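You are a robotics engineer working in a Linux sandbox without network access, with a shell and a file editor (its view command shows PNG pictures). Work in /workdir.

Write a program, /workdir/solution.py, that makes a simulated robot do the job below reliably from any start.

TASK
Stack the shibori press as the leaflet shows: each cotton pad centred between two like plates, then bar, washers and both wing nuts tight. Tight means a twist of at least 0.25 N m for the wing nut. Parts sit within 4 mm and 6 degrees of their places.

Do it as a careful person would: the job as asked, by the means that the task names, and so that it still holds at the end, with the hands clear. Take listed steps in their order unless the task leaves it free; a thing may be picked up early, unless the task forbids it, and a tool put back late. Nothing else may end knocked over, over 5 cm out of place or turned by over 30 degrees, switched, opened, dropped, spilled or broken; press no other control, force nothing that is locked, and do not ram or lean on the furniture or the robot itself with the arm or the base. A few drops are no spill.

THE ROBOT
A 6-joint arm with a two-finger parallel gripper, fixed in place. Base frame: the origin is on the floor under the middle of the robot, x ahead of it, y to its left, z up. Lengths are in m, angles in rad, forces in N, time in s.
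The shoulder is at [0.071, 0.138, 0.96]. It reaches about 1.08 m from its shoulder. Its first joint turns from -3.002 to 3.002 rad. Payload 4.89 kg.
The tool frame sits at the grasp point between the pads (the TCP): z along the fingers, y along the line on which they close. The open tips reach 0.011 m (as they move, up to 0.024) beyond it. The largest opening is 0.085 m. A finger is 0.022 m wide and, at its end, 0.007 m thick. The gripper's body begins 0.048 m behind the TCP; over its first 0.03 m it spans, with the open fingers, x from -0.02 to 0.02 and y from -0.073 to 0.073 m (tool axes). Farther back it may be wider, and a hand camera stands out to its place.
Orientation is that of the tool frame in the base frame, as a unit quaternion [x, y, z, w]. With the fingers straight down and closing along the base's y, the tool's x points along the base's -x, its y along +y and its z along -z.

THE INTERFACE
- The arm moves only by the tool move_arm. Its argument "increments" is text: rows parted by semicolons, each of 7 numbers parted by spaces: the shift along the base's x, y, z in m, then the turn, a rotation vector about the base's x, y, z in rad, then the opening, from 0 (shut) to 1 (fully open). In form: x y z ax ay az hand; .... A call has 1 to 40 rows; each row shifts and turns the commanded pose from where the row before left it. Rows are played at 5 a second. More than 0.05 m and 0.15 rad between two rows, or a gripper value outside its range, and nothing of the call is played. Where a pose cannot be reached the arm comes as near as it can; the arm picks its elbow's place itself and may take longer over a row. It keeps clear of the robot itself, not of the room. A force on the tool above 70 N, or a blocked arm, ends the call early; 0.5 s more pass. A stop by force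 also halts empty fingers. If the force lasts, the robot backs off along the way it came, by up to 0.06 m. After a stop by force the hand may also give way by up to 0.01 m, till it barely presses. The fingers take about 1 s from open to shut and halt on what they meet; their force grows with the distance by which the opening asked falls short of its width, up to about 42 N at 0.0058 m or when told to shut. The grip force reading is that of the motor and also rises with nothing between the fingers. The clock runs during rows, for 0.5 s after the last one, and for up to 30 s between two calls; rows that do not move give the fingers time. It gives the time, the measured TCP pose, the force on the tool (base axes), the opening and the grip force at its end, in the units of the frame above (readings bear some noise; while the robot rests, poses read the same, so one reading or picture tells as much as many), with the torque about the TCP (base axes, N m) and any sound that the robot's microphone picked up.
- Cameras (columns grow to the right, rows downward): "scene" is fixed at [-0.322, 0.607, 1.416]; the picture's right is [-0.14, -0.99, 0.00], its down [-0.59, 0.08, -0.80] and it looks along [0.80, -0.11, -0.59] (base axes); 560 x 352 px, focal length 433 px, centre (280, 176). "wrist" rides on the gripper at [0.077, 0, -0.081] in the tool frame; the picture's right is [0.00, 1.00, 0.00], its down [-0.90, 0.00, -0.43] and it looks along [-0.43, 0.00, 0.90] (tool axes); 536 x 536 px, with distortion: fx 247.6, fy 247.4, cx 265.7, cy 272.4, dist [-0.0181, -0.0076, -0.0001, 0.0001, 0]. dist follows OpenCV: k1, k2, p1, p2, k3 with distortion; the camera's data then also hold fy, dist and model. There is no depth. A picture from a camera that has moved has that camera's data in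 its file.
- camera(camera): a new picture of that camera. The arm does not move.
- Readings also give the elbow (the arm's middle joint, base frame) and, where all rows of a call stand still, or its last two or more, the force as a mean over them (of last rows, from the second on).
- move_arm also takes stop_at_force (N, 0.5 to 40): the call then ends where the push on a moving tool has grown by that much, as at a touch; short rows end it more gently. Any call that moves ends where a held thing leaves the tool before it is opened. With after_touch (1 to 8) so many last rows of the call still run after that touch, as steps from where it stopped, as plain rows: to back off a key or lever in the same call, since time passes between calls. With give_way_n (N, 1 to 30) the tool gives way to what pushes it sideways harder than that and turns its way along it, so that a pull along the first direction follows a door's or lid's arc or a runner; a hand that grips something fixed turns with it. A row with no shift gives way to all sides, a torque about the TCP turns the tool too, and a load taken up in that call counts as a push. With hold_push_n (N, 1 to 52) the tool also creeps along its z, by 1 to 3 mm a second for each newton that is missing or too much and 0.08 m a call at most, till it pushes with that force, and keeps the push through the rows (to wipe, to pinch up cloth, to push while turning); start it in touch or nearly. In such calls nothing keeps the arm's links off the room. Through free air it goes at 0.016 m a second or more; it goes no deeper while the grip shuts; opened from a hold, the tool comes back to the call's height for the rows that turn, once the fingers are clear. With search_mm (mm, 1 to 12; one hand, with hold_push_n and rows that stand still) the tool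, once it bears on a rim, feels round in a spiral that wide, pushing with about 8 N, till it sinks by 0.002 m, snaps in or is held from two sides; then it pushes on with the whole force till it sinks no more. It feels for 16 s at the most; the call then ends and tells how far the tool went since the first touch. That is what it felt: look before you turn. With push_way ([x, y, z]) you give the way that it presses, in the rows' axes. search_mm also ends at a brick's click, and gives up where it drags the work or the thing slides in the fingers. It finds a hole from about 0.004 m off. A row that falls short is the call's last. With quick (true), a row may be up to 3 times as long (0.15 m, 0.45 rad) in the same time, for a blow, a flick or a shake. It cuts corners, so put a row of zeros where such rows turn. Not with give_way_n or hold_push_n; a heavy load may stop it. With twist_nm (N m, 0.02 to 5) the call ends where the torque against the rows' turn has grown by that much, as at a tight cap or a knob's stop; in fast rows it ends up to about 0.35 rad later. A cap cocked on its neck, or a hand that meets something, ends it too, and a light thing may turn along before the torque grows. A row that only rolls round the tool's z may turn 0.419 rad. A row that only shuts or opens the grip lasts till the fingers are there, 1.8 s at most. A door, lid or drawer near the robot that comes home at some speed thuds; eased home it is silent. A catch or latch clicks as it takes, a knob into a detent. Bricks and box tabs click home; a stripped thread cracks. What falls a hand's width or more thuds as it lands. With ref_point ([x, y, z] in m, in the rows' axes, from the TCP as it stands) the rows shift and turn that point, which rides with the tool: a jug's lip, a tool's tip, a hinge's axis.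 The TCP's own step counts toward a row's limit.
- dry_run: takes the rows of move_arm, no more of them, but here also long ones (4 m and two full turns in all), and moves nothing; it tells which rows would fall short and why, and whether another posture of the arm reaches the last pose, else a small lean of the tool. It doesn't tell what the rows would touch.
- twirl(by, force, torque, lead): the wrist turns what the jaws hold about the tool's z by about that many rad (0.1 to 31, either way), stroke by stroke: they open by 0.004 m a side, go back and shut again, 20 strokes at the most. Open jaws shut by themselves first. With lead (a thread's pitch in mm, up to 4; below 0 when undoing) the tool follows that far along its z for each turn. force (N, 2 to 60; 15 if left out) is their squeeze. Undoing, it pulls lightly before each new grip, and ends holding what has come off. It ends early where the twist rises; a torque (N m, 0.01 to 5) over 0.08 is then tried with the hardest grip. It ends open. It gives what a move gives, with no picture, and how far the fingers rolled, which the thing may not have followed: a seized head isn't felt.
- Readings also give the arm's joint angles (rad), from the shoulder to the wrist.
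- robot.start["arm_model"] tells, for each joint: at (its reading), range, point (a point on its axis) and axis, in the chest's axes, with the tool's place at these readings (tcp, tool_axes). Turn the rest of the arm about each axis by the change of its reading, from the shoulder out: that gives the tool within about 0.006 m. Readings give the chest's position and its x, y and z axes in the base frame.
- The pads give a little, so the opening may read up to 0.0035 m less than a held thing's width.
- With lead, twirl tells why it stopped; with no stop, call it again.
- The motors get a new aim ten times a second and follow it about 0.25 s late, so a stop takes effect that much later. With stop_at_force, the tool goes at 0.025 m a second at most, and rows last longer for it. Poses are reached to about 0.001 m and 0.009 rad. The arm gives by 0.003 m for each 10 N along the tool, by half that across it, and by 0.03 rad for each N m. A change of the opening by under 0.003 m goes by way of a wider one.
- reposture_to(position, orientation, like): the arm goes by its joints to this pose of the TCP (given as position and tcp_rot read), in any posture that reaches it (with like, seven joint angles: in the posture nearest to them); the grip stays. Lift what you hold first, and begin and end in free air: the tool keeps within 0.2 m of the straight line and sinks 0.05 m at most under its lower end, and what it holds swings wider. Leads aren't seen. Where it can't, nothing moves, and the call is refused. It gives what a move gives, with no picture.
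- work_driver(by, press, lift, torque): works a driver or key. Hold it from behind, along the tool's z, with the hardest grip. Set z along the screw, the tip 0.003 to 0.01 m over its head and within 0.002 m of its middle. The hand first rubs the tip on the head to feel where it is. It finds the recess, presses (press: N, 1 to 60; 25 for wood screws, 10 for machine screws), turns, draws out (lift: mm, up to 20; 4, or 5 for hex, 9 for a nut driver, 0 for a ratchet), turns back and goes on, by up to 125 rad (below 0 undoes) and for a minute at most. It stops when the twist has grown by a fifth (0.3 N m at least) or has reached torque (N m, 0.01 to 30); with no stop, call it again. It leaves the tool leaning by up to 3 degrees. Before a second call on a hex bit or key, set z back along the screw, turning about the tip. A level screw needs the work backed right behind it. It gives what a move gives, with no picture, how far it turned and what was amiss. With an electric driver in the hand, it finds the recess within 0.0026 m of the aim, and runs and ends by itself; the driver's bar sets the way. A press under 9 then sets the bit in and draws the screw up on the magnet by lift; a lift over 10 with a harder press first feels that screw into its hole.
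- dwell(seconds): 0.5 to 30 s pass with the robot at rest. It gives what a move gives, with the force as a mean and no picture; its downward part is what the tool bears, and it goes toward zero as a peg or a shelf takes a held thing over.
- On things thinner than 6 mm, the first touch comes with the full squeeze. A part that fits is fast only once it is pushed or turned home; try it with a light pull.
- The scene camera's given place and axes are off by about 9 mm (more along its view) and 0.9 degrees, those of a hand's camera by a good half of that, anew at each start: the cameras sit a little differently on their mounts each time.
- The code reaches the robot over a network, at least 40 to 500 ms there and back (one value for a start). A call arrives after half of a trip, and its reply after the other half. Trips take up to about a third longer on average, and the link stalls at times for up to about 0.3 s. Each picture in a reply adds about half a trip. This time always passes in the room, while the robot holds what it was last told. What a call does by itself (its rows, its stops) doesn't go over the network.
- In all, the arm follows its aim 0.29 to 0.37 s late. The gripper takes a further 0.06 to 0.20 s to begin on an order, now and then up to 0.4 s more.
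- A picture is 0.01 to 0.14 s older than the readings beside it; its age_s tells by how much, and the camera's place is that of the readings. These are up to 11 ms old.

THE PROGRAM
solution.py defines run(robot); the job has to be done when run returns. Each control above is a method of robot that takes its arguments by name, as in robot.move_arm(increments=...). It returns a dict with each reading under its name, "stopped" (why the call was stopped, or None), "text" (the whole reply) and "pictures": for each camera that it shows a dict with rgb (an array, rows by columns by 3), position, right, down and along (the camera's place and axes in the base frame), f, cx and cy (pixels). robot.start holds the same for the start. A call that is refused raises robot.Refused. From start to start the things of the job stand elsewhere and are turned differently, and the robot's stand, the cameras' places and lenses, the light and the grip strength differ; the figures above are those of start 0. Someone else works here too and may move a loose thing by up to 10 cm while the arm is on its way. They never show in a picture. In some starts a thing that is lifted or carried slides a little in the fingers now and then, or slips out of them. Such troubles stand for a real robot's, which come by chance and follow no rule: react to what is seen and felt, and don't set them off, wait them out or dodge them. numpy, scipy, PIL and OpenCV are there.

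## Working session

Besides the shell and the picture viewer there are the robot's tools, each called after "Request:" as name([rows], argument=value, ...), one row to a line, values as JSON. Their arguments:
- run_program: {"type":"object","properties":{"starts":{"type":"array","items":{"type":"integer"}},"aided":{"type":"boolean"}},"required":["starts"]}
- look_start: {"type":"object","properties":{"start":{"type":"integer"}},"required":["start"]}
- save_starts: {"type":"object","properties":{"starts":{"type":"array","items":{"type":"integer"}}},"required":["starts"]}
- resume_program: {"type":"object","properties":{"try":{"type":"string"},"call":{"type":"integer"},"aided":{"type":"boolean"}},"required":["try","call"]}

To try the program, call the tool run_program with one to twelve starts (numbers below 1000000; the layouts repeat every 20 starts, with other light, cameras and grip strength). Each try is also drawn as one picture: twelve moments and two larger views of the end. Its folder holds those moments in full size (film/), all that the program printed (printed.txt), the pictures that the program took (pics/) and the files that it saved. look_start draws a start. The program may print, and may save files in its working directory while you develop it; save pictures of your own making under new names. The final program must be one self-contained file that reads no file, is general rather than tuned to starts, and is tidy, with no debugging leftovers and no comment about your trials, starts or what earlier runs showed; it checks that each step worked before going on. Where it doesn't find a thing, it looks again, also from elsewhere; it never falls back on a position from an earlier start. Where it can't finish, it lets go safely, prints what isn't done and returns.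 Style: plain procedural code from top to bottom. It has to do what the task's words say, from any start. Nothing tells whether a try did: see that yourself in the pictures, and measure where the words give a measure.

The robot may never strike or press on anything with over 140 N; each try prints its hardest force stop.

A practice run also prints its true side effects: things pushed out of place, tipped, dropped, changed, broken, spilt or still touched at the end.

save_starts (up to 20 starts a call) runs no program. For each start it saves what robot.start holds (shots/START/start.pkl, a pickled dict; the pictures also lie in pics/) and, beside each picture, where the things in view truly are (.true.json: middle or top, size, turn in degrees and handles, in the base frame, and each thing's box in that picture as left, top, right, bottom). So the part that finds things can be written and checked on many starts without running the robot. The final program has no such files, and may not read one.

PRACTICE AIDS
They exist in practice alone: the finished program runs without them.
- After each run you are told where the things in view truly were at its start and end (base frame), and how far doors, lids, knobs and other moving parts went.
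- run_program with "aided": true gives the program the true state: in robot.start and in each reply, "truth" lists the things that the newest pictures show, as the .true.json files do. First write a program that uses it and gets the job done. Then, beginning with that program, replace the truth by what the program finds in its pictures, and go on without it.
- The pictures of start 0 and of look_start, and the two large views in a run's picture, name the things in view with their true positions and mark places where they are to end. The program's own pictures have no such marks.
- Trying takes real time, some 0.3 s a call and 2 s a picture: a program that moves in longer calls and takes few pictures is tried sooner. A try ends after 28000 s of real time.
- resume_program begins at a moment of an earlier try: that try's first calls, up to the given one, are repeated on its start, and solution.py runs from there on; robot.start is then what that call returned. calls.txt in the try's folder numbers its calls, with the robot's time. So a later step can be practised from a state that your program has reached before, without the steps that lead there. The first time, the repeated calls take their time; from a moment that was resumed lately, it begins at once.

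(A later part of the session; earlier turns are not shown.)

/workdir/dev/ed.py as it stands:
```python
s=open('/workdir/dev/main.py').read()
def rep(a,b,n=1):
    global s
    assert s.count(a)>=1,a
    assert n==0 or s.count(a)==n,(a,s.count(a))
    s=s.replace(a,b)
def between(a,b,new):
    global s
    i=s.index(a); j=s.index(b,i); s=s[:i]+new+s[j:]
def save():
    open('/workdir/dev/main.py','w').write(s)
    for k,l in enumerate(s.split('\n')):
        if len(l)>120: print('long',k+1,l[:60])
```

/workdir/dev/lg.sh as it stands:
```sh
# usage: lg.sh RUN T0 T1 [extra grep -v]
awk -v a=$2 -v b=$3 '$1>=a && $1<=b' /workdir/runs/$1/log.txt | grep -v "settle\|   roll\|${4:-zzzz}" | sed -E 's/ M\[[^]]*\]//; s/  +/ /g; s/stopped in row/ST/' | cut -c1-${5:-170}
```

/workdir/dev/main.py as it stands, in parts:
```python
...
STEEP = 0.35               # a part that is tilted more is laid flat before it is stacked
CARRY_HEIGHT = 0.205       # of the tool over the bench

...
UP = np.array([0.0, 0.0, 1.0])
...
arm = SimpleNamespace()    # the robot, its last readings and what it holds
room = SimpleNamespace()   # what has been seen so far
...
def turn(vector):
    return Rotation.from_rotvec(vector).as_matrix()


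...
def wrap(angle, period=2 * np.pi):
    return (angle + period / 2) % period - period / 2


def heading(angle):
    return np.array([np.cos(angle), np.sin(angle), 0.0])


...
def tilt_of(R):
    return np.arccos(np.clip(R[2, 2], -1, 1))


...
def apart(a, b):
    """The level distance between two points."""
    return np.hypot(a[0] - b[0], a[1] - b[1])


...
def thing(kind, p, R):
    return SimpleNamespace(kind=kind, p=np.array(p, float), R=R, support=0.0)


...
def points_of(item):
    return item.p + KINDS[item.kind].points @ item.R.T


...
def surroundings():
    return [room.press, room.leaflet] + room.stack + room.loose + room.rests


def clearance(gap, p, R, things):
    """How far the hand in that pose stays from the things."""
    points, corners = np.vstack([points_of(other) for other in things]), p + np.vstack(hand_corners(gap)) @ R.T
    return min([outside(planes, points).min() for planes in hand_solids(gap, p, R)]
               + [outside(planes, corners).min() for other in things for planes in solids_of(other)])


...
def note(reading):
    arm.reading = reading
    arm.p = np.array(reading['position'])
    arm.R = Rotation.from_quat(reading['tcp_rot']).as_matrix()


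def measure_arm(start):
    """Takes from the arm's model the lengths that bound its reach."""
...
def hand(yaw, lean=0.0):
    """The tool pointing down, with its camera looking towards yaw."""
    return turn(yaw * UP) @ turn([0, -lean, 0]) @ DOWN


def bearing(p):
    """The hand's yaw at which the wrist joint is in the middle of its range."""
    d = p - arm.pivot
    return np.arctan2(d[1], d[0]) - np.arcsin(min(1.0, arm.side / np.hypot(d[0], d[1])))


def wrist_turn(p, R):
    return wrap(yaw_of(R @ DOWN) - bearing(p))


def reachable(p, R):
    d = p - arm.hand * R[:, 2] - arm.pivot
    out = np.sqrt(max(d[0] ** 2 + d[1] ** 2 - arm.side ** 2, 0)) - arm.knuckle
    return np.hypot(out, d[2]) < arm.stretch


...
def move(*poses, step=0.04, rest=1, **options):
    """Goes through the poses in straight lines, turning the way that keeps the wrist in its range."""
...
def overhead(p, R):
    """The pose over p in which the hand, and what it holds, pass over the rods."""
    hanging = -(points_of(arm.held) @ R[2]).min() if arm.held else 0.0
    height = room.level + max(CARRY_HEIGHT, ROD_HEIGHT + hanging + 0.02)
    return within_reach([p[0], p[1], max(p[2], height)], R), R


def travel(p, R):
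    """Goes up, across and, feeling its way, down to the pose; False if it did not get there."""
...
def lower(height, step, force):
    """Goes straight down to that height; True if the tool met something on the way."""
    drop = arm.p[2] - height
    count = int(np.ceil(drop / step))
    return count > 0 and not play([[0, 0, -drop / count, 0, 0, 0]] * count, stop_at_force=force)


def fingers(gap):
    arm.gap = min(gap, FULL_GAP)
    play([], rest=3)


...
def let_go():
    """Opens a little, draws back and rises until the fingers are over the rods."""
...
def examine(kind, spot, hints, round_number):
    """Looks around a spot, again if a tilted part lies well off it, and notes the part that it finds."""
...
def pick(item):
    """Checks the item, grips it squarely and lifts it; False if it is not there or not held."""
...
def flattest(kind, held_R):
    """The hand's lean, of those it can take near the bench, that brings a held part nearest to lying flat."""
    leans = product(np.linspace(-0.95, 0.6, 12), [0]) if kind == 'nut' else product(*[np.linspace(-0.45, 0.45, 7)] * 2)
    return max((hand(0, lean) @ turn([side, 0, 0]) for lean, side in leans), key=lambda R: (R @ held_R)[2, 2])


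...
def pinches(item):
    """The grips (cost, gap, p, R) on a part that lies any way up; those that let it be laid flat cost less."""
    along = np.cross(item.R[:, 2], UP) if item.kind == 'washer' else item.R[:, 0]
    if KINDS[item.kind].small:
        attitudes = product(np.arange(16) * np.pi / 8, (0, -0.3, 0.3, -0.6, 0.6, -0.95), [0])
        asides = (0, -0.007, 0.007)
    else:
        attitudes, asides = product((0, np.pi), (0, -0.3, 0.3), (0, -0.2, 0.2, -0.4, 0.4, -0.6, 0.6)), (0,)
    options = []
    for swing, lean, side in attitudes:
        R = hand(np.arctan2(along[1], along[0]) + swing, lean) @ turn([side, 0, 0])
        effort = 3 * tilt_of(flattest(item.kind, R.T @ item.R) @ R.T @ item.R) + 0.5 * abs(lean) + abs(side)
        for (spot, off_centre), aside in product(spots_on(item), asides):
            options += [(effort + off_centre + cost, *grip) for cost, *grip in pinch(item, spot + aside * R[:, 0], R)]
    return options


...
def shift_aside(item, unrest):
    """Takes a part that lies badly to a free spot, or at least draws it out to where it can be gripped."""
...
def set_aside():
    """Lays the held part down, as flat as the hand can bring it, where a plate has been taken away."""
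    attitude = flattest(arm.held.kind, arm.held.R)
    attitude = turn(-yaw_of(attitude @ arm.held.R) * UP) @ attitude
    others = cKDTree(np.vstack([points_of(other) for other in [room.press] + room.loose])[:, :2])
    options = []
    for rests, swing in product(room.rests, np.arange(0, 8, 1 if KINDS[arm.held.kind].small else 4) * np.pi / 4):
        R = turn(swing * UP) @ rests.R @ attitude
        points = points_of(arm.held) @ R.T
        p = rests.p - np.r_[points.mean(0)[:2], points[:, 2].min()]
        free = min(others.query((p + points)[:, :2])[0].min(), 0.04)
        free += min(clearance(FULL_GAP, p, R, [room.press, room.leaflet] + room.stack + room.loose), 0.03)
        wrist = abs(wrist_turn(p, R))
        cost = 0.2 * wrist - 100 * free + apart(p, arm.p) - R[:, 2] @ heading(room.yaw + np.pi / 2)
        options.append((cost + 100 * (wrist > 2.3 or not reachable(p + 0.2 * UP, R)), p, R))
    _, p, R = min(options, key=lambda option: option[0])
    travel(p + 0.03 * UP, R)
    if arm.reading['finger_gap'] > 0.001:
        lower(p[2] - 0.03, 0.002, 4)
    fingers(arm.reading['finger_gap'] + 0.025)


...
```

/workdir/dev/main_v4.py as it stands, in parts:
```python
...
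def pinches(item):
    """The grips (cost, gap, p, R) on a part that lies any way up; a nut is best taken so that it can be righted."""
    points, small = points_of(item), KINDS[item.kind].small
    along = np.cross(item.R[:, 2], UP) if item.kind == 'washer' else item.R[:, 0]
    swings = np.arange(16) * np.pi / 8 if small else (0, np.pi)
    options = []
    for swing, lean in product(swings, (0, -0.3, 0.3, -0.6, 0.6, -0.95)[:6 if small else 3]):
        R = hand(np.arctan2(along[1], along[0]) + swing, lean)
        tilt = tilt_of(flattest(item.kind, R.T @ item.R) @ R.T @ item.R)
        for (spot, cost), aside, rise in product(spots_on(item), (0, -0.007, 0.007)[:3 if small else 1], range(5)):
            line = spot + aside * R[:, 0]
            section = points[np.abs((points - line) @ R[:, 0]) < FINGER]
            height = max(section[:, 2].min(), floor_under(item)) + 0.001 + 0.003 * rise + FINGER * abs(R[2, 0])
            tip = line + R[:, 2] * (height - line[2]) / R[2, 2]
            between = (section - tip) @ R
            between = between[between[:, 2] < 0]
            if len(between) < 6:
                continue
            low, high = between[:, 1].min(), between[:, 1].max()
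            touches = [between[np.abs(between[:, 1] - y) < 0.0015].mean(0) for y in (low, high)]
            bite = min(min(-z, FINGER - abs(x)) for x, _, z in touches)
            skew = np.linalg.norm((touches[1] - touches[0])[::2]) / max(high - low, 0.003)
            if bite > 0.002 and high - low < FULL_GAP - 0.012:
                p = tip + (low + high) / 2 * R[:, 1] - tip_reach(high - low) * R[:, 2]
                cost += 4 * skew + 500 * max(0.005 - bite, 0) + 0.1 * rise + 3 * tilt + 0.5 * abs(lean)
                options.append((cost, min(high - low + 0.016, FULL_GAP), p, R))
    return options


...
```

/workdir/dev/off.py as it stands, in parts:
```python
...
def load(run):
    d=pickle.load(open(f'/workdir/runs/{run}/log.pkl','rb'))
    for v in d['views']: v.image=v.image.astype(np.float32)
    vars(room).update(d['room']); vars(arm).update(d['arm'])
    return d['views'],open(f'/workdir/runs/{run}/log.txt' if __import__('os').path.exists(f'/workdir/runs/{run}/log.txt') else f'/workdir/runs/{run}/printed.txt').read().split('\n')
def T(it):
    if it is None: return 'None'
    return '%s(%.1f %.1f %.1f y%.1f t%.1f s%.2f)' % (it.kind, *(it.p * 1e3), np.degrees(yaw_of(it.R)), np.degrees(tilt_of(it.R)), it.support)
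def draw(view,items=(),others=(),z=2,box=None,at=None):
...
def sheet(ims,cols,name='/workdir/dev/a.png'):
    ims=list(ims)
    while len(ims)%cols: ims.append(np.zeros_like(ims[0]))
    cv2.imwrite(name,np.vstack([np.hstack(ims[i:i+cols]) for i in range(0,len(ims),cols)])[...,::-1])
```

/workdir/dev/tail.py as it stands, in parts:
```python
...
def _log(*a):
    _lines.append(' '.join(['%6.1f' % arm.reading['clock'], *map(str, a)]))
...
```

Request:
resume_program(try="025_start54", call=541)

```text
start 54: the program ran to its end; ended at 1818 s after 133 calls; force stops 0; side effects: none; picture: runs/026_start54/film.png
truly, at the start (base frame, m): press base middle [0.522, 0.362, 0.824], turned 47.0 degrees; red diamond plate middle [0.288, 0.479, 0.762], turned -45.0 degrees; pleated cotton pad middle [0.625, -0.015, 0.756], turned -135.0 degrees; red diamond plate middle [0.525, 0.094, 0.762], turned -45.0 degrees; yellow round plate middle [0.362, 0.553, 0.762], turned -45.0 degrees; pleated cotton pad middle [0.709, 0.068, 0.756], turned -135.0 degrees; yellow round plate middle [0.674, 0.242, 0.762], turned -45.0 degrees; green square plate middle [0.214, 0.405, 0.762], turned -45.0 degrees; pleated cotton pad middle [0.792, 0.152, 0.756], turned -135.0 degrees; green square plate middle [0.599, 0.168, 0.762], turned -45.0 degrees; clamp bar middle [0.366, 0.267, 0.756], turned -22.0 degrees; steel washer middle [0.108, 0.504, 0.759], turned 135.0 degrees; steel washer middle [0.157, 0.553, 0.759], turned 135.0 degrees; wing nut middle [0.21, 0.606, 0.759], turned 135.0 degrees; wing nut middle [0.276, 0.668, 0.759], turned -132.0 degrees; tie-dyed t-shirt middle [0.198, 0.83, 0.772], its own corners (two of the hem, then the upper outer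 ends) [[0.139, 0.883, 0.741], [0.196, 0.838, 0.741], [0.163, 0.726, 0.741], [0.214, 0.924, 0.741]], the middle of its top edge [0.241, 0.755, 0.745], 21% lying open
truly, at the end (base frame, m): press base middle [0.522, 0.362, 0.824], turned 47.0 degrees; red diamond plate middle [0.522, 0.362, 0.775], turned -134.0 degrees; pleated cotton pad middle [0.522, 0.362, 0.845], turned -133.0 degrees; red diamond plate middle [0.522, 0.362, 0.797], turned 47.0 degrees; yellow round plate middle [0.523, 0.362, 0.826], turned -133.0 degrees; pleated cotton pad middle [0.521, 0.362, 0.815], turned -134.0 degrees; yellow round plate middle [0.522, 0.362, 0.805], turned 47.0 degrees; green square plate middle [0.522, 0.362, 0.856], turned -133.0 degrees; pleated cotton pad middle [0.522, 0.361, 0.786], turned -133.0 degrees; green square plate middle [0.522, 0.361, 0.834], turned 47.0 degrees; clamp bar middle [0.521, 0.361, 0.867], turned 48.0 degrees; steel washer middle [0.474, 0.311, 0.876], turned 56.0 degrees; steel washer middle [0.569, 0.413, 0.876], turned 24.0 degrees; wing nut middle [0.21, 0.606, 0.759], turned 135.0 degrees; wing nut middle [0.373, 0.564, 0.756], turned -40.0 degrees; tie-dyed t-shirt middle [0.198, 0.83, 0.772], its own corners (two of the hem, then the upper outer ends) [[0.139, 0.883, 0.741], [0.196, 0.838, 0.741], [0.163, 0.726, 0.741], [0.214, 0.924, 0.741]], the middle of its top edge [0.241, 0.755, 0.745], 21% lying open
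[]
end 1817.8 []
```

```bash
cd /workdir; sh dev/lg.sh 026_start54 0 3000 "conf\|pic\|lumps" 210; cat > dev/u1.py <<'E'
from off import *
V,L=load('026_start54')
idx=[int(l.split()[3]) for l in L if 'INHAND' in l][:12]
sheet([draw(V[i],[V[i].held],z=3,box=(300,260),at=V[i].held.p) for i in idx],6)
E
cd dev; python3 u1.py
```

```text
1444.6 EXAMINE nut [363. 555. 760.] 0 nut(363.2 554.6 760.9 y134.1 t120.9 s0.61) []
1444.6 clearest 279 (54, array([375.1, 566.3, 774.6]), array([-40.1, -39.7, -82.5]))
1487.4 at [ 0.2 0.5 -0.3]
1487.4 INHAND open 4 exp nut(363.2 554.6 760.9 y134.1 t120.9 s0.00) fit nut(363.2 554.7 761.4 y134.5 t120.9 s0.67) d [ 0. 0.5 -0.2] [ 0. -0.2 0.8]
1495.7 INHAND closed 5 exp nut(363.1 554.6 761.0 y134.1 t120.9 s0.00) fit nut(363.0 555.0 761.0 y131.2 t120.4 s0.71) d [0.3 0.1 0.1] [-0.5 -0.6 -2. ]
1500.4 INHAND lifted 6 exp nut(379.3 569.9 814.9 y134.1 t120.9 s0.00) fit nut(379.1 570.3 814.0 y133.3 t121.1 s0.76) d [ 0.4 -0.7 0.5] [ 0.2 -0.3 -0.4]
1511.8 INHAND turned 7 exp nut(357.8 548.1 786.0 y135.3 t52.1 s0.00) fit nut(357.8 548.4 786.1 y134.9 t51.6 s0.70) d [0.2 0. 0.2] [-0.5 -0.3 -0.2]
1516.4 lower True p[353.8 544.6 775.7] F[-0.6 0.2 -0.1] gap38.2 ST 18: the force on the tool changed by as much 
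1516.4 planned [353.2 544.2 775.8]
1516.4 INHAND down 8 exp nut(358.3 549.0 754.9 y135.3 t52.1 s0.00) fit nut(357.9 548.7 755.8 y135.8 t55.8 s0.72) d [0.1 1. 0.2] [ 3.7 -0.2 0.6]
1518.6 INHAND released 9 exp nut(358.3 549.0 755.1 y134.9 t52.2 s0.00) fit nut(364.4 555.6 761.7 y128.3 t90.4 s0.36) d [ 0.3 -0.3 11.2] [38.3 -4.9 -2.8]
1536.8 EXAMINE nut [362.2 553.1 748.8] 10 nut(365.3 557.6 761.3 y131.1 t121.2 s0.60) []
1536.8 clearest 281 (54, array([377.4, 568.7, 774.6]), array([-41.2, -38.7, -82.5]))
1582.2 at [ 0. 0.1 -0.1]
1582.2 INHAND open 14 exp nut(365.3 557.6 761.3 y131.1 t121.2 s0.00) fit nut(365.8 557.7 761.2 y134.4 t121.1 s0.68) d [-0.2 0.2 0.4] [-0.1 1.3 0.9]
1590.9 INHAND closed 15 exp nut(365.3 557.6 761.4 y131.1 t121.2 s0.00) fit nut(365.5 557.9 761.0 y131.5 t120.7 s0.74) d [ 0.1 -0.1 0.5] [-0.5 0.7 -0.8]
1595.7 INHAND lifted 16 exp nut(382.3 572.5 814.3 y131.6 t121.1 s0.00) fit nut(383.0 572.7 813.6 y133.6 t120.8 s0.76) d [-0.3 -0.3 0.9] [-0.3 0.9 0.5]
1607.1 INHAND turned 17 exp nut(357.5 549.1 782.9 y134.6 t52.2 s0.00) fit nut(358.6 549.7 783.3 y135.5 t51.3 s0.70) d [-0.4 -0.4 1.2] [-0.9 1. 0.4]
1611.1 lower False p[353.1 544.5 776.6] F[ 0.3 -0.2 -0.6] gap38.3 
1611.1 planned [353.3 543.9 775.2]
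1611.1 INHAND down 18 exp nut(357.6 549.1 756.5 y134.6 t52.2 s0.00) fit nut(358.6 549.3 757.2 y135.3 t50.8 s0.73) d [-0.6 0.1 1.1] [-1.4 0.7 0.4]
1613.3 INHAND released 19 exp nut(357.6 549.1 756.2 y134.6 t52.4 s0.00) fit nut(358.4 551.5 760.6 y138.1 t77.1 s0.28) d [1. 2.1 4.5] [24.6 4.7 1. ]
1631.4 EXAMINE nut [362.2 553.1 748.8] 20 nut(366.4 560.3 761.6 y162.8 t121.9 s0.63) []
1631.4 clearest 292 (54, array([371.2, 575.7, 774.6]), array([-16.8, -53.9, -82.5]))
1673.1 at [-0.1 -0.4 0.1]
1673.1 INHAND open 24 exp nut(366.4 560.3 761.6 y162.8 t121.9 s0.00) fit nut(366.6 560.5 761.2 y163.2 t120.8 s0.69) d [-0.2 -0.2 0.4] [-1.1 -0.2 0.7]
1681.5 INHAND closed 25 exp nut(366.4 560.4 761.8 y162.8 t121.9 s0.00) fit nut(366.2 560.5 760.2 y160.7 t120.9 s0.71) d [ 0.3 -1.3 0.9] [-1. -0.7 -0.9]
1686.2 INHAND lifted 26 exp nut(372.9 581.8 814.8 y162.3 t121.9 s0.00) fit nut(372.5 582.0 812.5 y161.5 t120.9 s0.77) d [ 0.4 -1.9 1.2] [-1. -0.3 -0.4]
1697.7 INHAND turned 27 exp nut(357.3 548.5 784.1 y135.2 t52.7 s0.00) fit nut(357.8 548.9 784.0 y133.7 t51.2 s0.72) d [-0.1 -0.5 0.5] [-1.5 -0.9 -1. ]
1702.3 lower True p[352.7 544.1 774.6] F[ 0.3 -0.3 -0.7] gap38.4 ST 17: the force on the tool changed by as much 
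1702.3 planned [353. 543.8 774.5]
1702.3 INHAND down 28 exp nut(357.3 548.9 755.2 y135.2 t52.8 s0.00) fit nut(358.2 549.6 755.6 y135.3 t54.5 s0.71) d [-0.2 -0.4 1.2] [ 1.7 -0.6 0.4]
1704.6 INHAND released 29 exp nut(357.3 549.0 755.4 y135.3 t52.7 s0.00) fit nut(365.3 555.7 761.9 y128.7 t89.3 s0.38) d [-0.8 -1.1 12.2] [36.6 -1.1 -4.9]
1722.8 EXAMINE nut [362.2 553.1 748.8] 30 nut(366.3 557.4 761.0 y132.6 t120.8 s0.57) []
1722.8 clearest 274 (54, array([378.2, 568.9, 774.6]), array([-40.5, -39.4, -82.5]))
1768.5 at [-0.3 0.3 -0.4]
1768.5 INHAND open 34 exp nut(366.3 557.4 761.0 y132.6 t120.8 s0.00) fit nut(366.5 557.3 761.2 y135.2 t120.9 s0.68) d [-0.3 0.2 -0. ] [0.1 0.9 1. ]
1776.7 INHAND closed 35 exp nut(366.4 557.4 761.2 y132.6 t120.8 s0.00) fit nut(366.0 557.8 761.2 y134.2 t120.2 s0.73) d [ 0.5 -0.1 0.1] [-0.6 0.9 -0.1]
1781.7 INHAND lifted 36 exp nut(382.2 573.6 814.8 y132.2 t120.7 s0.00) fit nut(382.2 573.8 813.9 y133.8 t120.7 s0.75) d [ 0.1 -0.7 0.5] [-0. 0.7 0.4]
1793.0 INHAND turned 37 exp nut(357.7 547.6 786.6 y134.8 t52.4 s0.00) fit nut(357.6 547.7 787.2 y135.3 t51.2 s0.69) d [0.2 0.5 0.4] [-1.3 0.5 0.2]
1797.3 lower False p[353.4 543.4 776.7] F[-0.3 0.6 1.2] gap38.6 
1797.3 planned [353.2 544.2 775.2]
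1797.3 INHAND down 38 exp nut(357.9 547.6 756.5 y134.8 t52.4 s0.00) fit nut(358.2 548.0 756.5 y136.2 t51.7 s0.71) d [ 0.1 -0.3 0.4] [-0.8 0.9 1. ]
1799.5 INHAND released 39 exp nut(357.8 547.5 756.4 y134.8 t52.4 s0.00) fit nut(364.8 554.9 762.1 y125.4 t87.6 s0.36) d [ 0.2 -1.7 11.6] [35.3 -3.2 -6. ]
1817.8 EXAMINE nut [362.2 553.1 748.8] 40 nut(366.7 557.4 761.3 y138.8 t121.5 s0.60) []
```

View /workdir/dev/a.png

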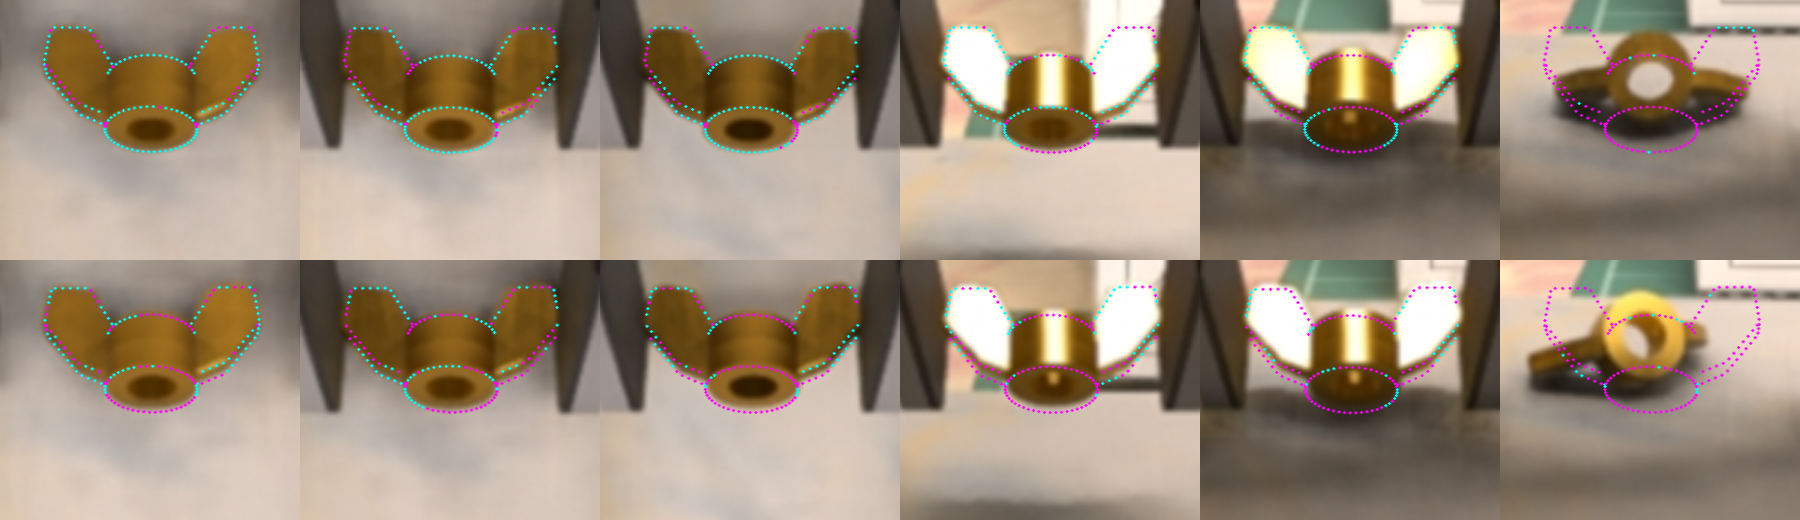

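```bash
cd /workdir/dev; cat > u4.py <<'E'
from off import *
import time
V,L=load('026_start54'); del V
room.loose=[x for x in room.loose if tilt_of(x.R)<STEEP]
def lying(yaw,roll,at=(0.363,0.555)):
    R=turn(yaw*UP)@turn([roll,0,0]); it=thing('nut',[*at,0],R); it.p[2]=room.level-points_of(it)[:,2].min(); return it
if __name__=='__main__':
  for roll in (2.11,1.6):
    for yaw in np.radians([134,160,44,-46]):
        it=lying(yaw,roll); t=time.time()
        o=pinches(it); rows={}
        for c,g,p,R in o:
            res=tilt_of(flattest('nut',R.T@it.R)@R.T@it.R); lean=np.arcsin(-R[2,0]) 
            key=(round(lean,2),round(np.degrees(res)/10)*10,round(g*1e3/10)*10)
            if abs(wrist_turn(p,R))<2.6-0.3*abs(lean) and (key not in rows or c<rows[key]): rows[key]=c
        print(roll,round(np.degrees(yaw)),' '.join('l%.2f/r%d/g%d:%.1f'%(*k,v) for k,v in sorted(rows.items(),key=lambda kv:kv[1])[:7]))
E
timeout 550 python3 u4.py
```

```text
2.11 134 l-0.95/r30/g50:3.4 l-0.60/r50/g50:4.1 l-0.30/r70/g50:4.8 l-0.95/r40/g50:4.8 l0.60/r50/g30:5.0 l-0.00/r90/g50:5.0 l-0.00/r90/g30:5.7
2.11 160 l-0.95/r30/g50:3.4 l-0.60/r50/g50:4.1 l-0.30/r70/g50:4.8 l-0.95/r40/g50:4.8 l0.60/r50/g30:5.0 l-0.00/r90/g50:5.0 l-0.00/r70/g50:5.5
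2.11 44 l0.60/r30/g50:3.0 l-0.95/r30/g50:3.4 l0.30/r50/g50:3.7 l-0.00/r70/g50:4.0 l-0.60/r50/g50:4.1 l-0.30/r70/g50:4.8 l-0.95/r40/g50:4.8
2.11 -46 l0.60/r30/g50:3.0 l0.30/r50/g50:3.7 l-0.00/r70/g50:4.0 l0.60/r50/g30:5.0 l-0.30/r80/g50:5.5 l-0.00/r90/g30:5.7 l-0.60/r70/g30:5.7
1.6 134 l-0.95/r0/g50:0.8 l-0.60/r20/g50:2.0 l-0.30/r40/g50:2.5 l-0.00/r60/g50:3.0 l-0.60/r30/g50:3.6 l-0.95/r20/g30:3.6 l-0.30/r50/g50:3.7
1.6 160 l-0.95/r0/g50:0.8 l-0.60/r20/g50:2.0 l-0.30/r40/g50:2.5 l0.30/r30/g50:2.9 l-0.00/r60/g50:3.0 l-0.00/r40/g50:3.0 l0.60/r20/g50:3.1
1.6 44 l-0.95/r0/g50:0.8 l0.60/r0/g50:0.9 l0.30/r20/g50:1.5 l-0.00/r40/g50:2.0 l-0.60/r20/g50:2.0 l-0.30/r40/g50:2.5 l0.30/r30/g50:2.9
1.6 -46 l0.60/r0/g50:0.9 l0.30/r20/g50:1.5 l-0.00/r40/g50:2.0 l0.30/r30/g50:2.9 l0.60/r20/g50:3.1 l-0.95/r50/g30:3.7 l-0.00/r60/g50:3.8
```

```bash
cd /workdir/dev; cat > u5.py <<'E'
from u4 import *
print(arm.hand,arm.knuckle,arm.side,arm.stretch)
it=lying(np.radians(134),2.11)
print((it.p-room.centre)@turn(room.yaw*UP),(room.press.p-room.centre)@turn(room.yaw*UP))
for c,g,p,R in sorted(pinches(it),key=lambda o:o[0])[:6]:
    print('%.1f'%c,round(np.arcsin(-R[2,0]),2),'w%.2f'%wrist_turn(p,R),reachable(p,R),[(o.kind,round(clearance(g,p,R,[o])*1e3,1),round(clearance(g,p-0.04*R[:,2],R,[o])*1e3,1)) for o in surroundings()+[it] if min(clearance(g,p,R,[o]),clearance(g,p-0.04*R[:,2],R,[o]))<0.006])
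E
python3 u5.py; ls ../runs/026_start54/film
```

```text
0.24200000000000002 0.10002944566476411 0.13397468999999998 0.8129994650511674
[-0.2  0.1  0. ] [ 0.   0.1 -0. ]
3.0 0.6 w3.05 True [('leaflet', np.float64(-30.8), np.float64(-30.9))]
3.2 0.6 w3.05 True [('leaflet', np.float64(-29.8), np.float64(-29.9))]
3.4 -0.95 w-0.09 True [('leaflet', np.float64(-55.7), np.float64(-37.4))]
3.5 -0.95 w-0.09 True [('leaflet', np.float64(-55.2), np.float64(-37.9))]
3.7 0.3 w3.05 True [('leaflet', np.float64(2.7), np.float64(14.4))]
3.8 0.3 w3.05 True [('leaflet', np.float64(2.0), np.float64(13.7))]
00_0s.png
01_68s.png
02_143s.png
03_212s.png
04_297s.png
05_420s.png
06_582s.png
07_813s.png
08_1138s.png
09_1334s.png
10_1571s.png
11_1818s.png
```

View /workdir/runs/026_start54/film.png

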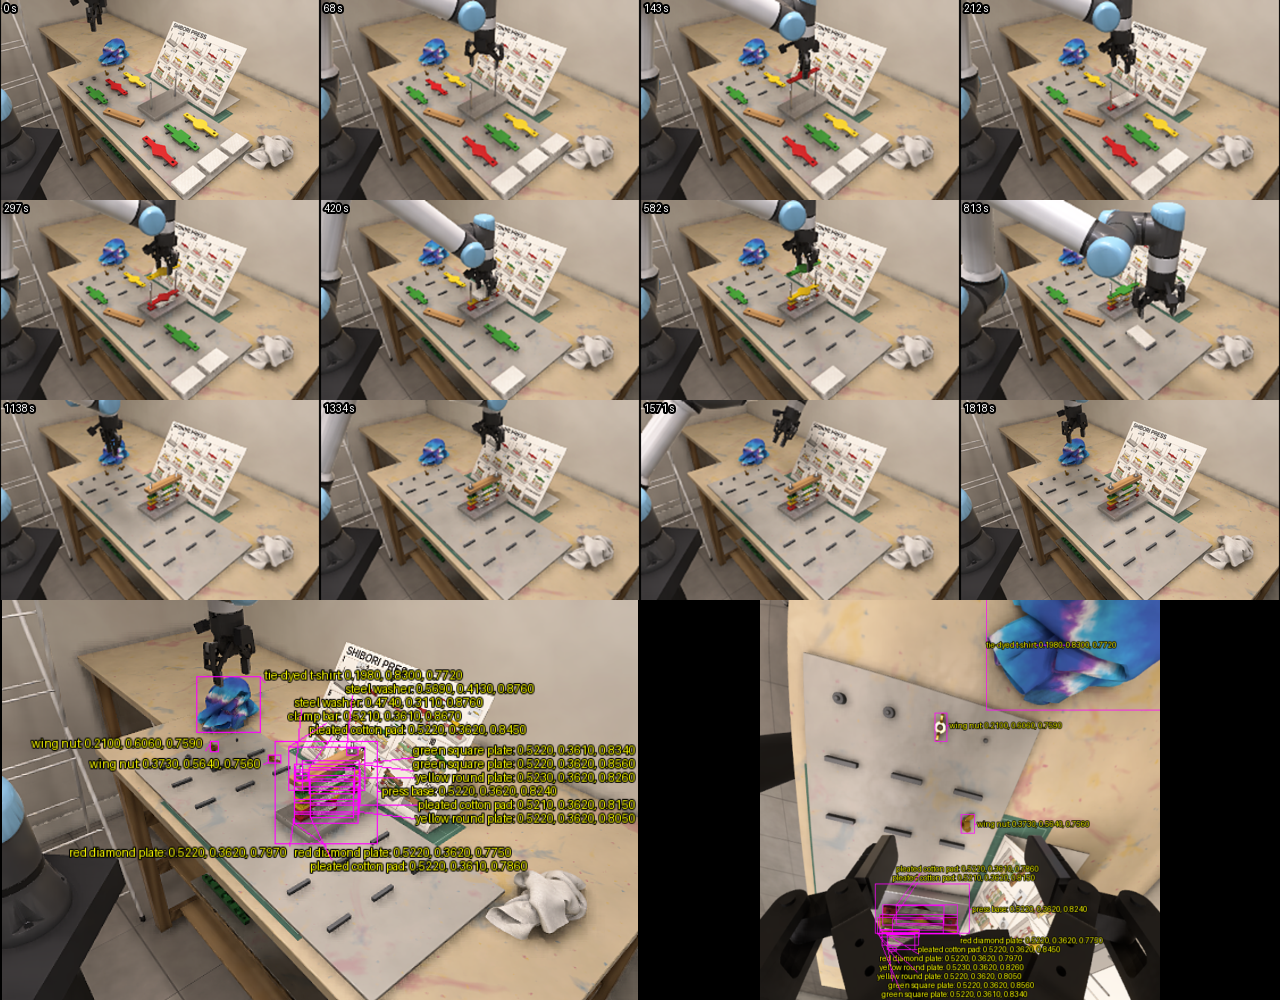

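```bash
cd /workdir/dev; cat > e9.py <<'E'
from ed import *
rep('''        effort = 3 * tilt_of(flattest(item.kind, R.T @ item.R) @ R.T @ item.R) + 0.5 * abs(lean) + abs(side)
''','''        tilt = tilt_of(flattest(item.kind, R.T @ item.R) @ R.T @ item.R)
        effort = 3 * tilt + 3 * (tilt > TOPPLE) + 0.5 * abs(lean) + abs(side)
''')
rep('''CARRY_HEIGHT = 0.205 ''','''TOPPLE = 0.7               # a part that is let go at a greater tilt falls over
CARRY_HEIGHT = 0.205 ''')
rep('''        cost = 0.2 * wrist - 100 * free + apart(p, arm.p) - R[:, 2] @ heading(room.yaw + np.pi / 2)
''','''        # The hand has most room far from the leaflet, and leaning away from it.
        cost = 0.2 * wrist - 100 * free + apart(p, arm.p) + (5 * rests.p - R[:, 2]) @ heading(room.yaw + np.pi / 2)
''')
save()
E
python3 e9.py; cat > b4.py <<'E'
def body():
    room.loose=[x for x in room.loose if tilt_of(x.R)<STEEP]
    spot=np.array([0.363,0.555,0.76])
    for yaw in (None,0.0,1.6,3.1,0.8,-1.4):
        if yaw is not None:
            item=room.loose.pop(0)
            if not pick(item): break
            rests=sorted(room.rests,key=lambda r:r.p@heading(room.yaw+np.pi/2))[int(abs(yaw*10))%4]
            y=room.yaw+np.pi/2+yaw
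            lean=-0.9
            if abs(wrap(y-bearing(rests.p)))>2.2: y+=np.pi; lean=0.68
            R=hand(y,lean); p=rests.p+0.032*UP
            travel(p+0.03*UP,R); lower(p[2],0.003,4)
            if lean>0: 
                fingers(0.05); move((p-0.012*R[:,0]*[1,1,0],R))
            else: fingers(0.06)
            let_go(); spot=rests.p; _log('TOPPLED',yaw)
        for trial in range(4):
            examine('nut',spot,[],0)
            if tilt_of(room.loose[0].R)<STEEP: break
            item=room.loose.pop(0)
            shift_aside(item,trial); let_go(); spot=arm.p
E
python3 resume.py 025_start54 b4.py; cd ..; python3 -c "import solution"
```

```text
(no output)
```

Request:
resume_program(try="025_start54", call=541)

```text
start 54: the program ran to its end; ended at 2066 s after 186 calls; force stops 0; side effects: none; picture: runs/027_start54/film.png
truly, at the start (base frame, m): press base middle [0.522, 0.362, 0.824], turned 47.0 degrees; red diamond plate middle [0.288, 0.479, 0.762], turned -45.0 degrees; pleated cotton pad middle [0.625, -0.015, 0.756], turned -135.0 degrees; red diamond plate middle [0.525, 0.094, 0.762], turned -45.0 degrees; yellow round plate middle [0.362, 0.553, 0.762], turned -45.0 degrees; pleated cotton pad middle [0.709, 0.068, 0.756], turned -135.0 degrees; yellow round plate middle [0.674, 0.242, 0.762], turned -45.0 degrees; green square plate middle [0.214, 0.405, 0.762], turned -45.0 degrees; pleated cotton pad middle [0.792, 0.152, 0.756], turned -135.0 degrees; green square plate middle [0.599, 0.168, 0.762], turned -45.0 degrees; clamp bar middle [0.366, 0.267, 0.756], turned -22.0 degrees; steel washer middle [0.108, 0.504, 0.759], turned 135.0 degrees; steel washer middle [0.157, 0.553, 0.759], turned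 135.0 degrees; wing nut middle [0.21, 0.606, 0.759], turned 135.0 degrees; wing nut middle [0.276, 0.668, 0.759], turned -132.0 degrees; tie-dyed t-shirt middle [0.198, 0.83, 0.772], its own corners (two of the hem, then the upper outer ends) [[0.139, 0.883, 0.741], [0.196, 0.838, 0.741], [0.163, 0.726, 0.741], [0.214, 0.924, 0.741]], the middle of its top edge [0.241, 0.755, 0.745], 21% lying open
truly, at the end (base frame, m): press base middle [0.522, 0.362, 0.824], turned 47.0 degrees; red diamond plate middle [0.522, 0.362, 0.775], turned -134.0 degrees; pleated cotton pad middle [0.522, 0.362, 0.845], turned -133.0 degrees; red diamond plate middle [0.522, 0.362, 0.797], turned 47.0 degrees; yellow round plate middle [0.523, 0.362, 0.826], turned -133.0 degrees; pleated cotton pad middle [0.521, 0.362, 0.815], turned -134.0 degrees; yellow round plate middle [0.522, 0.362, 0.805], turned 47.0 degrees; green square plate middle [0.522, 0.362, 0.856], turned -133.0 degrees; pleated cotton pad middle [0.522, 0.361, 0.786], turned -133.0 degrees; green square plate middle [0.522, 0.361, 0.834], turned 47.0 degrees; clamp bar middle [0.521, 0.361, 0.867], turned 48.0 degrees; steel washer middle [0.474, 0.311, 0.876], turned 56.0 degrees; steel washer middle [0.569, 0.413, 0.876], turned 24.0 degrees; wing nut middle [0.21, 0.606, 0.759], turned 135.0 degrees; wing nut middle [0.578, 0.184, 0.759], turned -137.0 degrees; press board middle [0.449, 0.329, 0.751], turned -45.0 degrees
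[]
end 2065.8 []
```

```bash
cd /workdir; sh dev/lg.sh 027_start54 0 4000 "conf\|pic\|lumps\|set_aside\|shift_aside" 130
```

```text
1444.6 EXAMINE nut [363. 555. 760.] 0 nut(363.0 554.7 761.4 y132.2 t121.7 s0.60) []
1444.6 clearest 282 (54, array([374.8, 566. , 774.6]), array([-40.5, -39.3, -82.5]))
1515.5 lower True p[204.6 396. 775.3] F[1. 0.9 0.4] gap38.3 ST 18: the force on the tool changed by as much 
1534.6 EXAMINE nut [192.3 383.1 954.4] 4 nut(217.8 409.1 759.0 y141.3 t110.2 s0.56) []
1534.6 clearest 295 (54, array([234.3, 428.9, 771.8]), array([-52.5, -62.1, -58.2]))
1603.2 lower True p[203.2 394.9 777.8] F[-0.2 0.8 1.7] gap38.3 ST 17: the force on the tool changed by as much 
1622.6 EXAMINE nut [190.9 383.6 953.7] 8 nut(208.5 401.4 748.8 y-40.4 t0.0 s0.67) []
1691.2 lower False p[214. 405. 781.] F[ 0.3 0.3 -0.2] gap38.2 
1697.2 TOPPLED 0.0
1710.8 EXAMINE nut [213.9 404.7 748.8] 13 nut(194.5 384.5 748.8 y-47.1 t0.0 s0.69) []
1777.2 lower False p[213. 404. 781.2] F[ 0.7 -0.4 0.8] gap38.3 
1783.1 TOPPLED 1.6
1798.3 EXAMINE nut [213.9 404.7 748.8] 18 nut(234.7 386.2 748.8 y38.2 t0.0 s0.70) []
1868.0 lower False p[288.4 478.9 781.1] F[-0.4 0.4 0.7] gap38.5 
1875.2 TOPPLED 3.1
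1889.2 EXAMINE nut [288.2 478.9 748.8] 23 nut(304.6 494.0 748.8 y132.7 t0.0 s0.69) []
1955.5 lower False p[213.5 405.2 780.2] F[ 0.6 0.1 -0.8] gap38.4 
1961.5 TOPPLED 0.8
1975.7 EXAMINE nut [213.9 404.7 748.8] 28 nut(214.5 378.5 748.8 y-168.7 t0.0 s0.68) []
2044.6 lower False p[599.7 167.2 779.8] F[-0.1 0.6 0.2] gap38.4 
2050.5 TOPPLED -1.4
2065.8 EXAMINE nut [599.1 168. 748.8] 33 nut(577.7 184.0 748.8 y43.0 t0.0 s0.69) []
```

```bash
cd /workdir; for r in runs/02[4-7]_*; do awk -v r=$r '/shift_aside/ {split($0,a,"p\\["); split(a[2],b,"]"); n=split(b[1],c," "); if (c[3]>800 && c[3]<950) print r, $0}' $r/log.txt | sed -E 's/ M\[[^]]*\]//' | cut -c1-200; done; awk '$2>=1534 && $2<=1580' runs/025_start58/calls.txt; awk '$2>=1299 && $2<=1346' runs/025_start59/calls.txt; cat > dev/u1.py <<'E'
from off import *
ims=[]
for run,idx in (('025_start58',(121,123)),('025_start59',(106,108))):
    V,L=load(run)
    ims+=[draw(V[i],[room.leaflet],z=1) for i in idx]
    print(room.centre,np.degrees(room.yaw))
sheet(ims,4)
E
cd dev; python3 u1.py
```

```text
runs/024_start40  327.9 shift_aside None p[590.4 608.4 808.4] F[ 0.8 -0.3  0. ] gap71.2 stopped in row 4: the force on the tool changed by as much a
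runs/024_start40  368.6 shift_aside None p[572.  621.7 835.2] F[ 6.  -0.2 -1.1] gap71.2 stopped in row 3: the force on the tool changed by as much a
runs/024_start40  413.4 shift_aside None p[601.3 599.5 810.2] F[ 0.2 -0.7  1.4] gap71.3 stopped in row 3: the force on the tool changed by as much a
runs/025_start54  706.6 shift_aside None p[570.2 248.  804.5] F[-0.9 -0.8 -0.7] gap0.1 
runs/025_start58 1568.6 shift_aside None p[420.2 683.  854.1] F[-0.1 -0.1  0.3] gap54.4 
runs/025_start58 1603.5 shift_aside None p[420.  679.5 880.7] F[0.7 0.  0.2] gap54.8 
runs/025_start58 1636.8 shift_aside None p[423.3 682.  859.6] F[ 0.  -0.6 -0.4] gap54.4 
runs/025_start58 1672.2 shift_aside None p[423.1 680.5 867.2] F[ 1.1 -0.5 -0.7] gap54.6 
runs/025_start58 1708.8 shift_aside None p[421.7 681.5 859.2] F[-1.   0.5  0.2] gap54.5 
runs/025_start58 1744.5 shift_aside None p[421.8 679.9 878.7] F[ 0.3 -0.8  0. ] gap54.2 
runs/025_start58 1780.4 shift_aside None p[422.9 681.1 863.7] F[-0.3 -0.3  0.2] gap54.3 
runs/025_start59 1336.8 shift_aside None p[408.2 684.6 826.9] F[ 0.2  1.  -0.1] gap27.6 
runs/025_start68  982.5 shift_aside None p[464.3 373.7 803.6] F[-0.1  0.   0.7] gap0.2 
566 1534.5 s move_arm
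567 1534.6 s camera
568 1563.7 s move_arm
569 1568.6 s move_arm
570 1569.5 s move_arm
571 1570.5 s move_arm
572 1572.1 s move_arm
573 1572.2 s camera
574 1573.2 s move_arm
575 1573.3 s camera
576 1574.3 s move_arm
577 1574.4 s camera
578 1575.4 s move_arm
579 1575.4 s camera
519 1299.8 s move_arm
520 1300.0 s camera
521 1330.6 s move_arm
522 1336.8 s move_arm
523 1337.8 s move_arm
524 1339.0 s move_arm
525 1340.7 s move_arm
526 1340.9 s camera
527 1342.0 s move_arm
528 1342.2 s camera
529 1343.4 s move_arm
530 1343.6 s camera
531 1344.7 s move_arm
532 1344.9 s camera
[0.5 0.4 0.7] -44.9816547063205
[0.5 0.5 0.7] -44.302222212003855
```

View /workdir/dev/a.png

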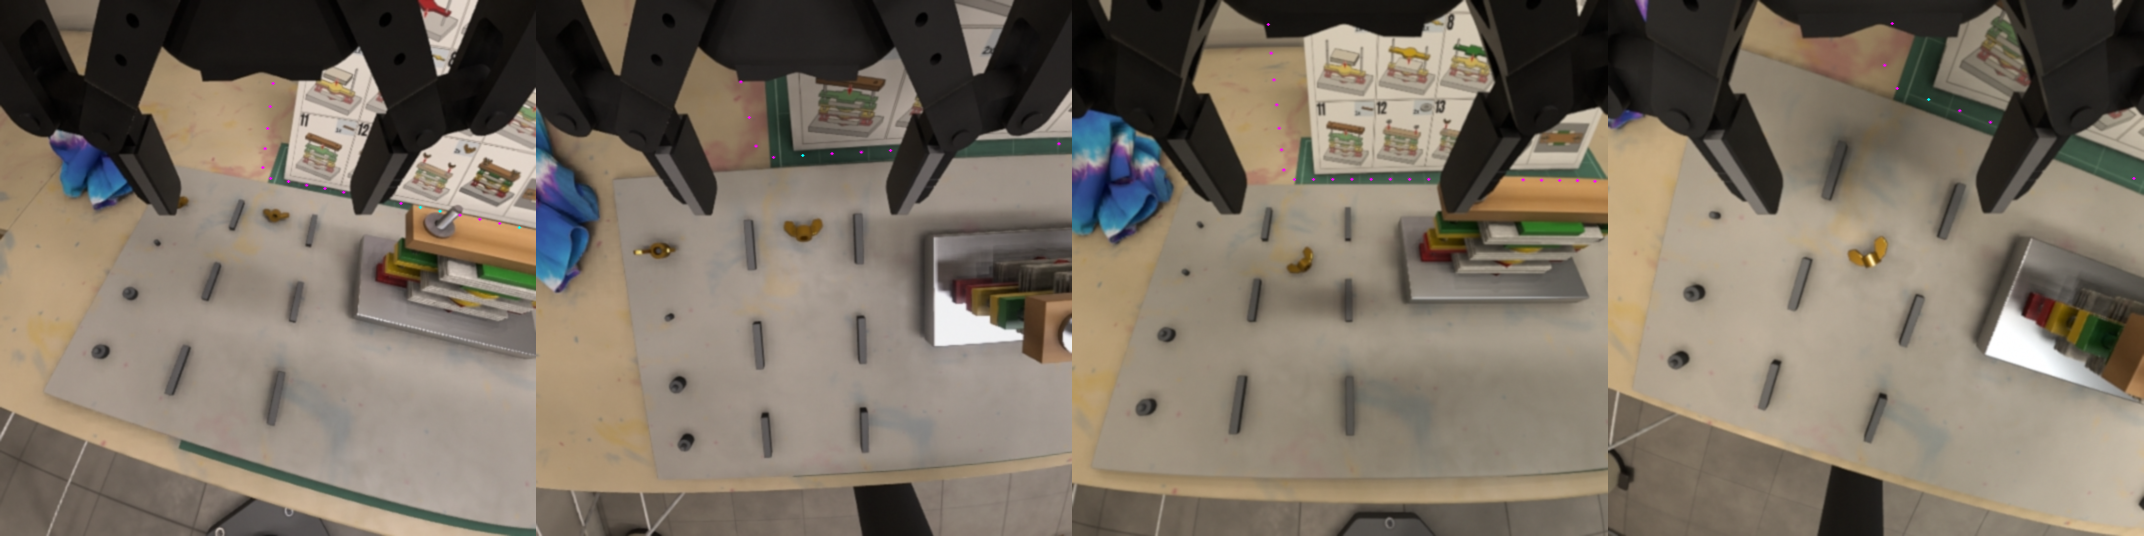

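```bash
cd /workdir; awk '$1>=1534 && $1<=1612' runs/025_start58/log.txt | cut -c1-260; awk '$1>=1299 && $1<=1346' runs/025_start59/log.txt | cut -c1-260; cat > dev/u1.py <<'E'
from off import *
V,L=load('025_start58')
for i in range(119,131): print(i,V[i].eye*1e3,V[i].axes[:,2]*100)
E
cd dev; python3 u1.py
```

```text
1534.5    pic 122
1534.5   lumps nut [(382, array([405. , 666.8, 757.4]))]
1534.5    conf nut(399.1 662.6 759.8 y128.6 t117.8 s0.54) True
1534.5   EXAMINE nut [375.2 637.3 952.6] 119 nut(399.1 662.6 759.8 y128.6 t117.8 s0.54) []
1534.5   clearest 257 (54, array([412.3, 674.9, 773.8]), array([-40.6, -39.2, -82.5]))
1568.6 shift_aside None p[420.2 683.  854.1] F[-0.1 -0.1  0.3] M[0.04, 0.02, 0.03] gap54.4 
1572.1    pic 123
1573.2    pic 124
1574.3    pic 125
1575.4    pic 126
1575.4   lumps nut [(1729, array([404.6, 666.7, 801.4]))]
1575.4    conf nut(294.0 762.5 748.0 y-45.4 t0.0 s0.67) True
1575.4    conf nut(399.2 661.7 757.8 y137.3 t111.9 s0.61) True
1575.4   EXAMINE nut [420.8 682.1 867.5] 123 nut(399.2 661.7 757.8 y137.3 t111.9 s0.61) []
1575.4   clearest 233 (54, array([411.7, 674.7, 773.8]), array([-39.2, -40.6, -82.5]))
1603.5 shift_aside None p[420.  679.5 880.7] F[0.7 0.  0.2] M[-0.02, 0.02, 0.03] gap54.8 
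1607.1    pic 127
1608.2    pic 128
1609.2    pic 129
1610.3    pic 130
1610.3   lumps nut [(1890, array([404.3, 665.9, 804.1]))]
1610.3    conf nut(399.1 662.0 758.3 y136.2 t111.4 s0.62) True
1610.3   EXAMINE nut [419.  677.7 899.8] 127 nut(399.1 662.0 758.3 y136.2 t111.4 s0.62) []
1610.3   clearest 270 (54, array([412.4, 675. , 773.8]), array([-40.5, -39.3, -82.5]))
1299.8    pic 107
1299.8   lumps nut [(354, array([382.7, 648.1, 758.3]))]
1299.8    conf nut(381.6 639.0 755.9 y163.0 t89.3 s0.61) True
1299.8   EXAMINE nut [441.5 637.5 954.2] 104 nut(381.6 639.0 755.9 y163.0 t89.3 s0.61) []
1299.8   clearest 492 (27, array([401.6, 667.9, 775.2]), array([-22.5, -51.8, -82.5]))
1336.8 shift_aside None p[408.2 684.6 826.9] F[ 0.2  1.  -0.1] M[0.05, 0.01, 0.03] gap27.6 
1340.7    pic 108
1342.0    pic 109
1343.4    pic 110
1344.7    pic 111
1344.7   lumps nut [(1363, array([384.1, 650.5, 792.5])), (30, array([247.7, 683.5, 865.8]))]
1344.7    conf nut(381.8 639.2 762.4 y164.5 t94.9 s0.63) True
1344.7   EXAMINE nut [407.4 682.5 855.3] 108 nut(381.8 639.2 762.4 y164.5 t94.9 s0.63) []
1344.7   clearest 995 (54, array([382.3, 657.1, 774. ]), array([ -0.2, -29.6, -95.5]))
119 [ 375.8  637.9 1038.5] [ 22.   36.8 -90.3]
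120 [ 494.   515.  1037.3] [-30.1  31.2 -90.1]
121 [ 287.8  492.2 1037.2] [ 22.3  36.9 -90.2]
122 [ 211.   680.2 1037.5] [ 41.7 -11.1 -90.2]
123 [403.7 664.9 996.3] [ -9.1  -7.8 -99.3]
124 [ 402.6  663.3 1007.2] [ -9.2  -7.  -99.3]
125 [ 401.4  661.9 1015.6] [ -9.1  -6.8 -99.4]
126 [ 400.2  660.1 1027.5] [ -8.6  -6.3 -99.4]
127 [ 402.   660.5 1018.5] [ -8.4  -6.4 -99.4]
128 [ 401.7  658.6 1028.4] [ -8.1  -6.  -99.5]
129 [ 399.9  656.7 1039.9] [ -7.8  -5.5 -99.6]
130 [ 398.6  654.5 1049.9] [ -7.6  -5.3 -99.6]
```

```bash
cd /workdir; (cat dev/main.py; cat <<'E'

def run(robot):
    vars(arm).update(robot=robot, gap=0.054, held=None)
    vars(room).update(mount=np.zeros(6), grey=None, press=None, level=0.7487, stack=[], loose=[])
    note(robot.start); measure_arm(robot.start)
    print(arm.pivot, sorted(robot.start))
    R=hand(np.radians(44),-0.6); p=np.array([0.4285,0.6906,0.83])
    move(overhead(arm.p,arm.R),overhead(p,R),rest=2); print(arm.reading['text'])
    move((p,R),step=0.005,rest=2,stop_at_force=8); print(arm.reading['text']); print({k:v for k,v in arm.reading.items() if k not in ('text','pictures')})
    print(robot.dry_run(increments='0 0 -0.01 0 0 0 0.6; 0 0 0.03 0 0 0 0.6; 0 0 0.1 0 0 0 0.6')['text'])
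    move(overhead(arm.p,arm.R),step=0.02); print(arm.reading['text'])
    move((overhead(arm.p,arm.R)[0],hand(0.77))); print(arm.reading['text'])
E
) > solution.py
```

```text
(no output)
```

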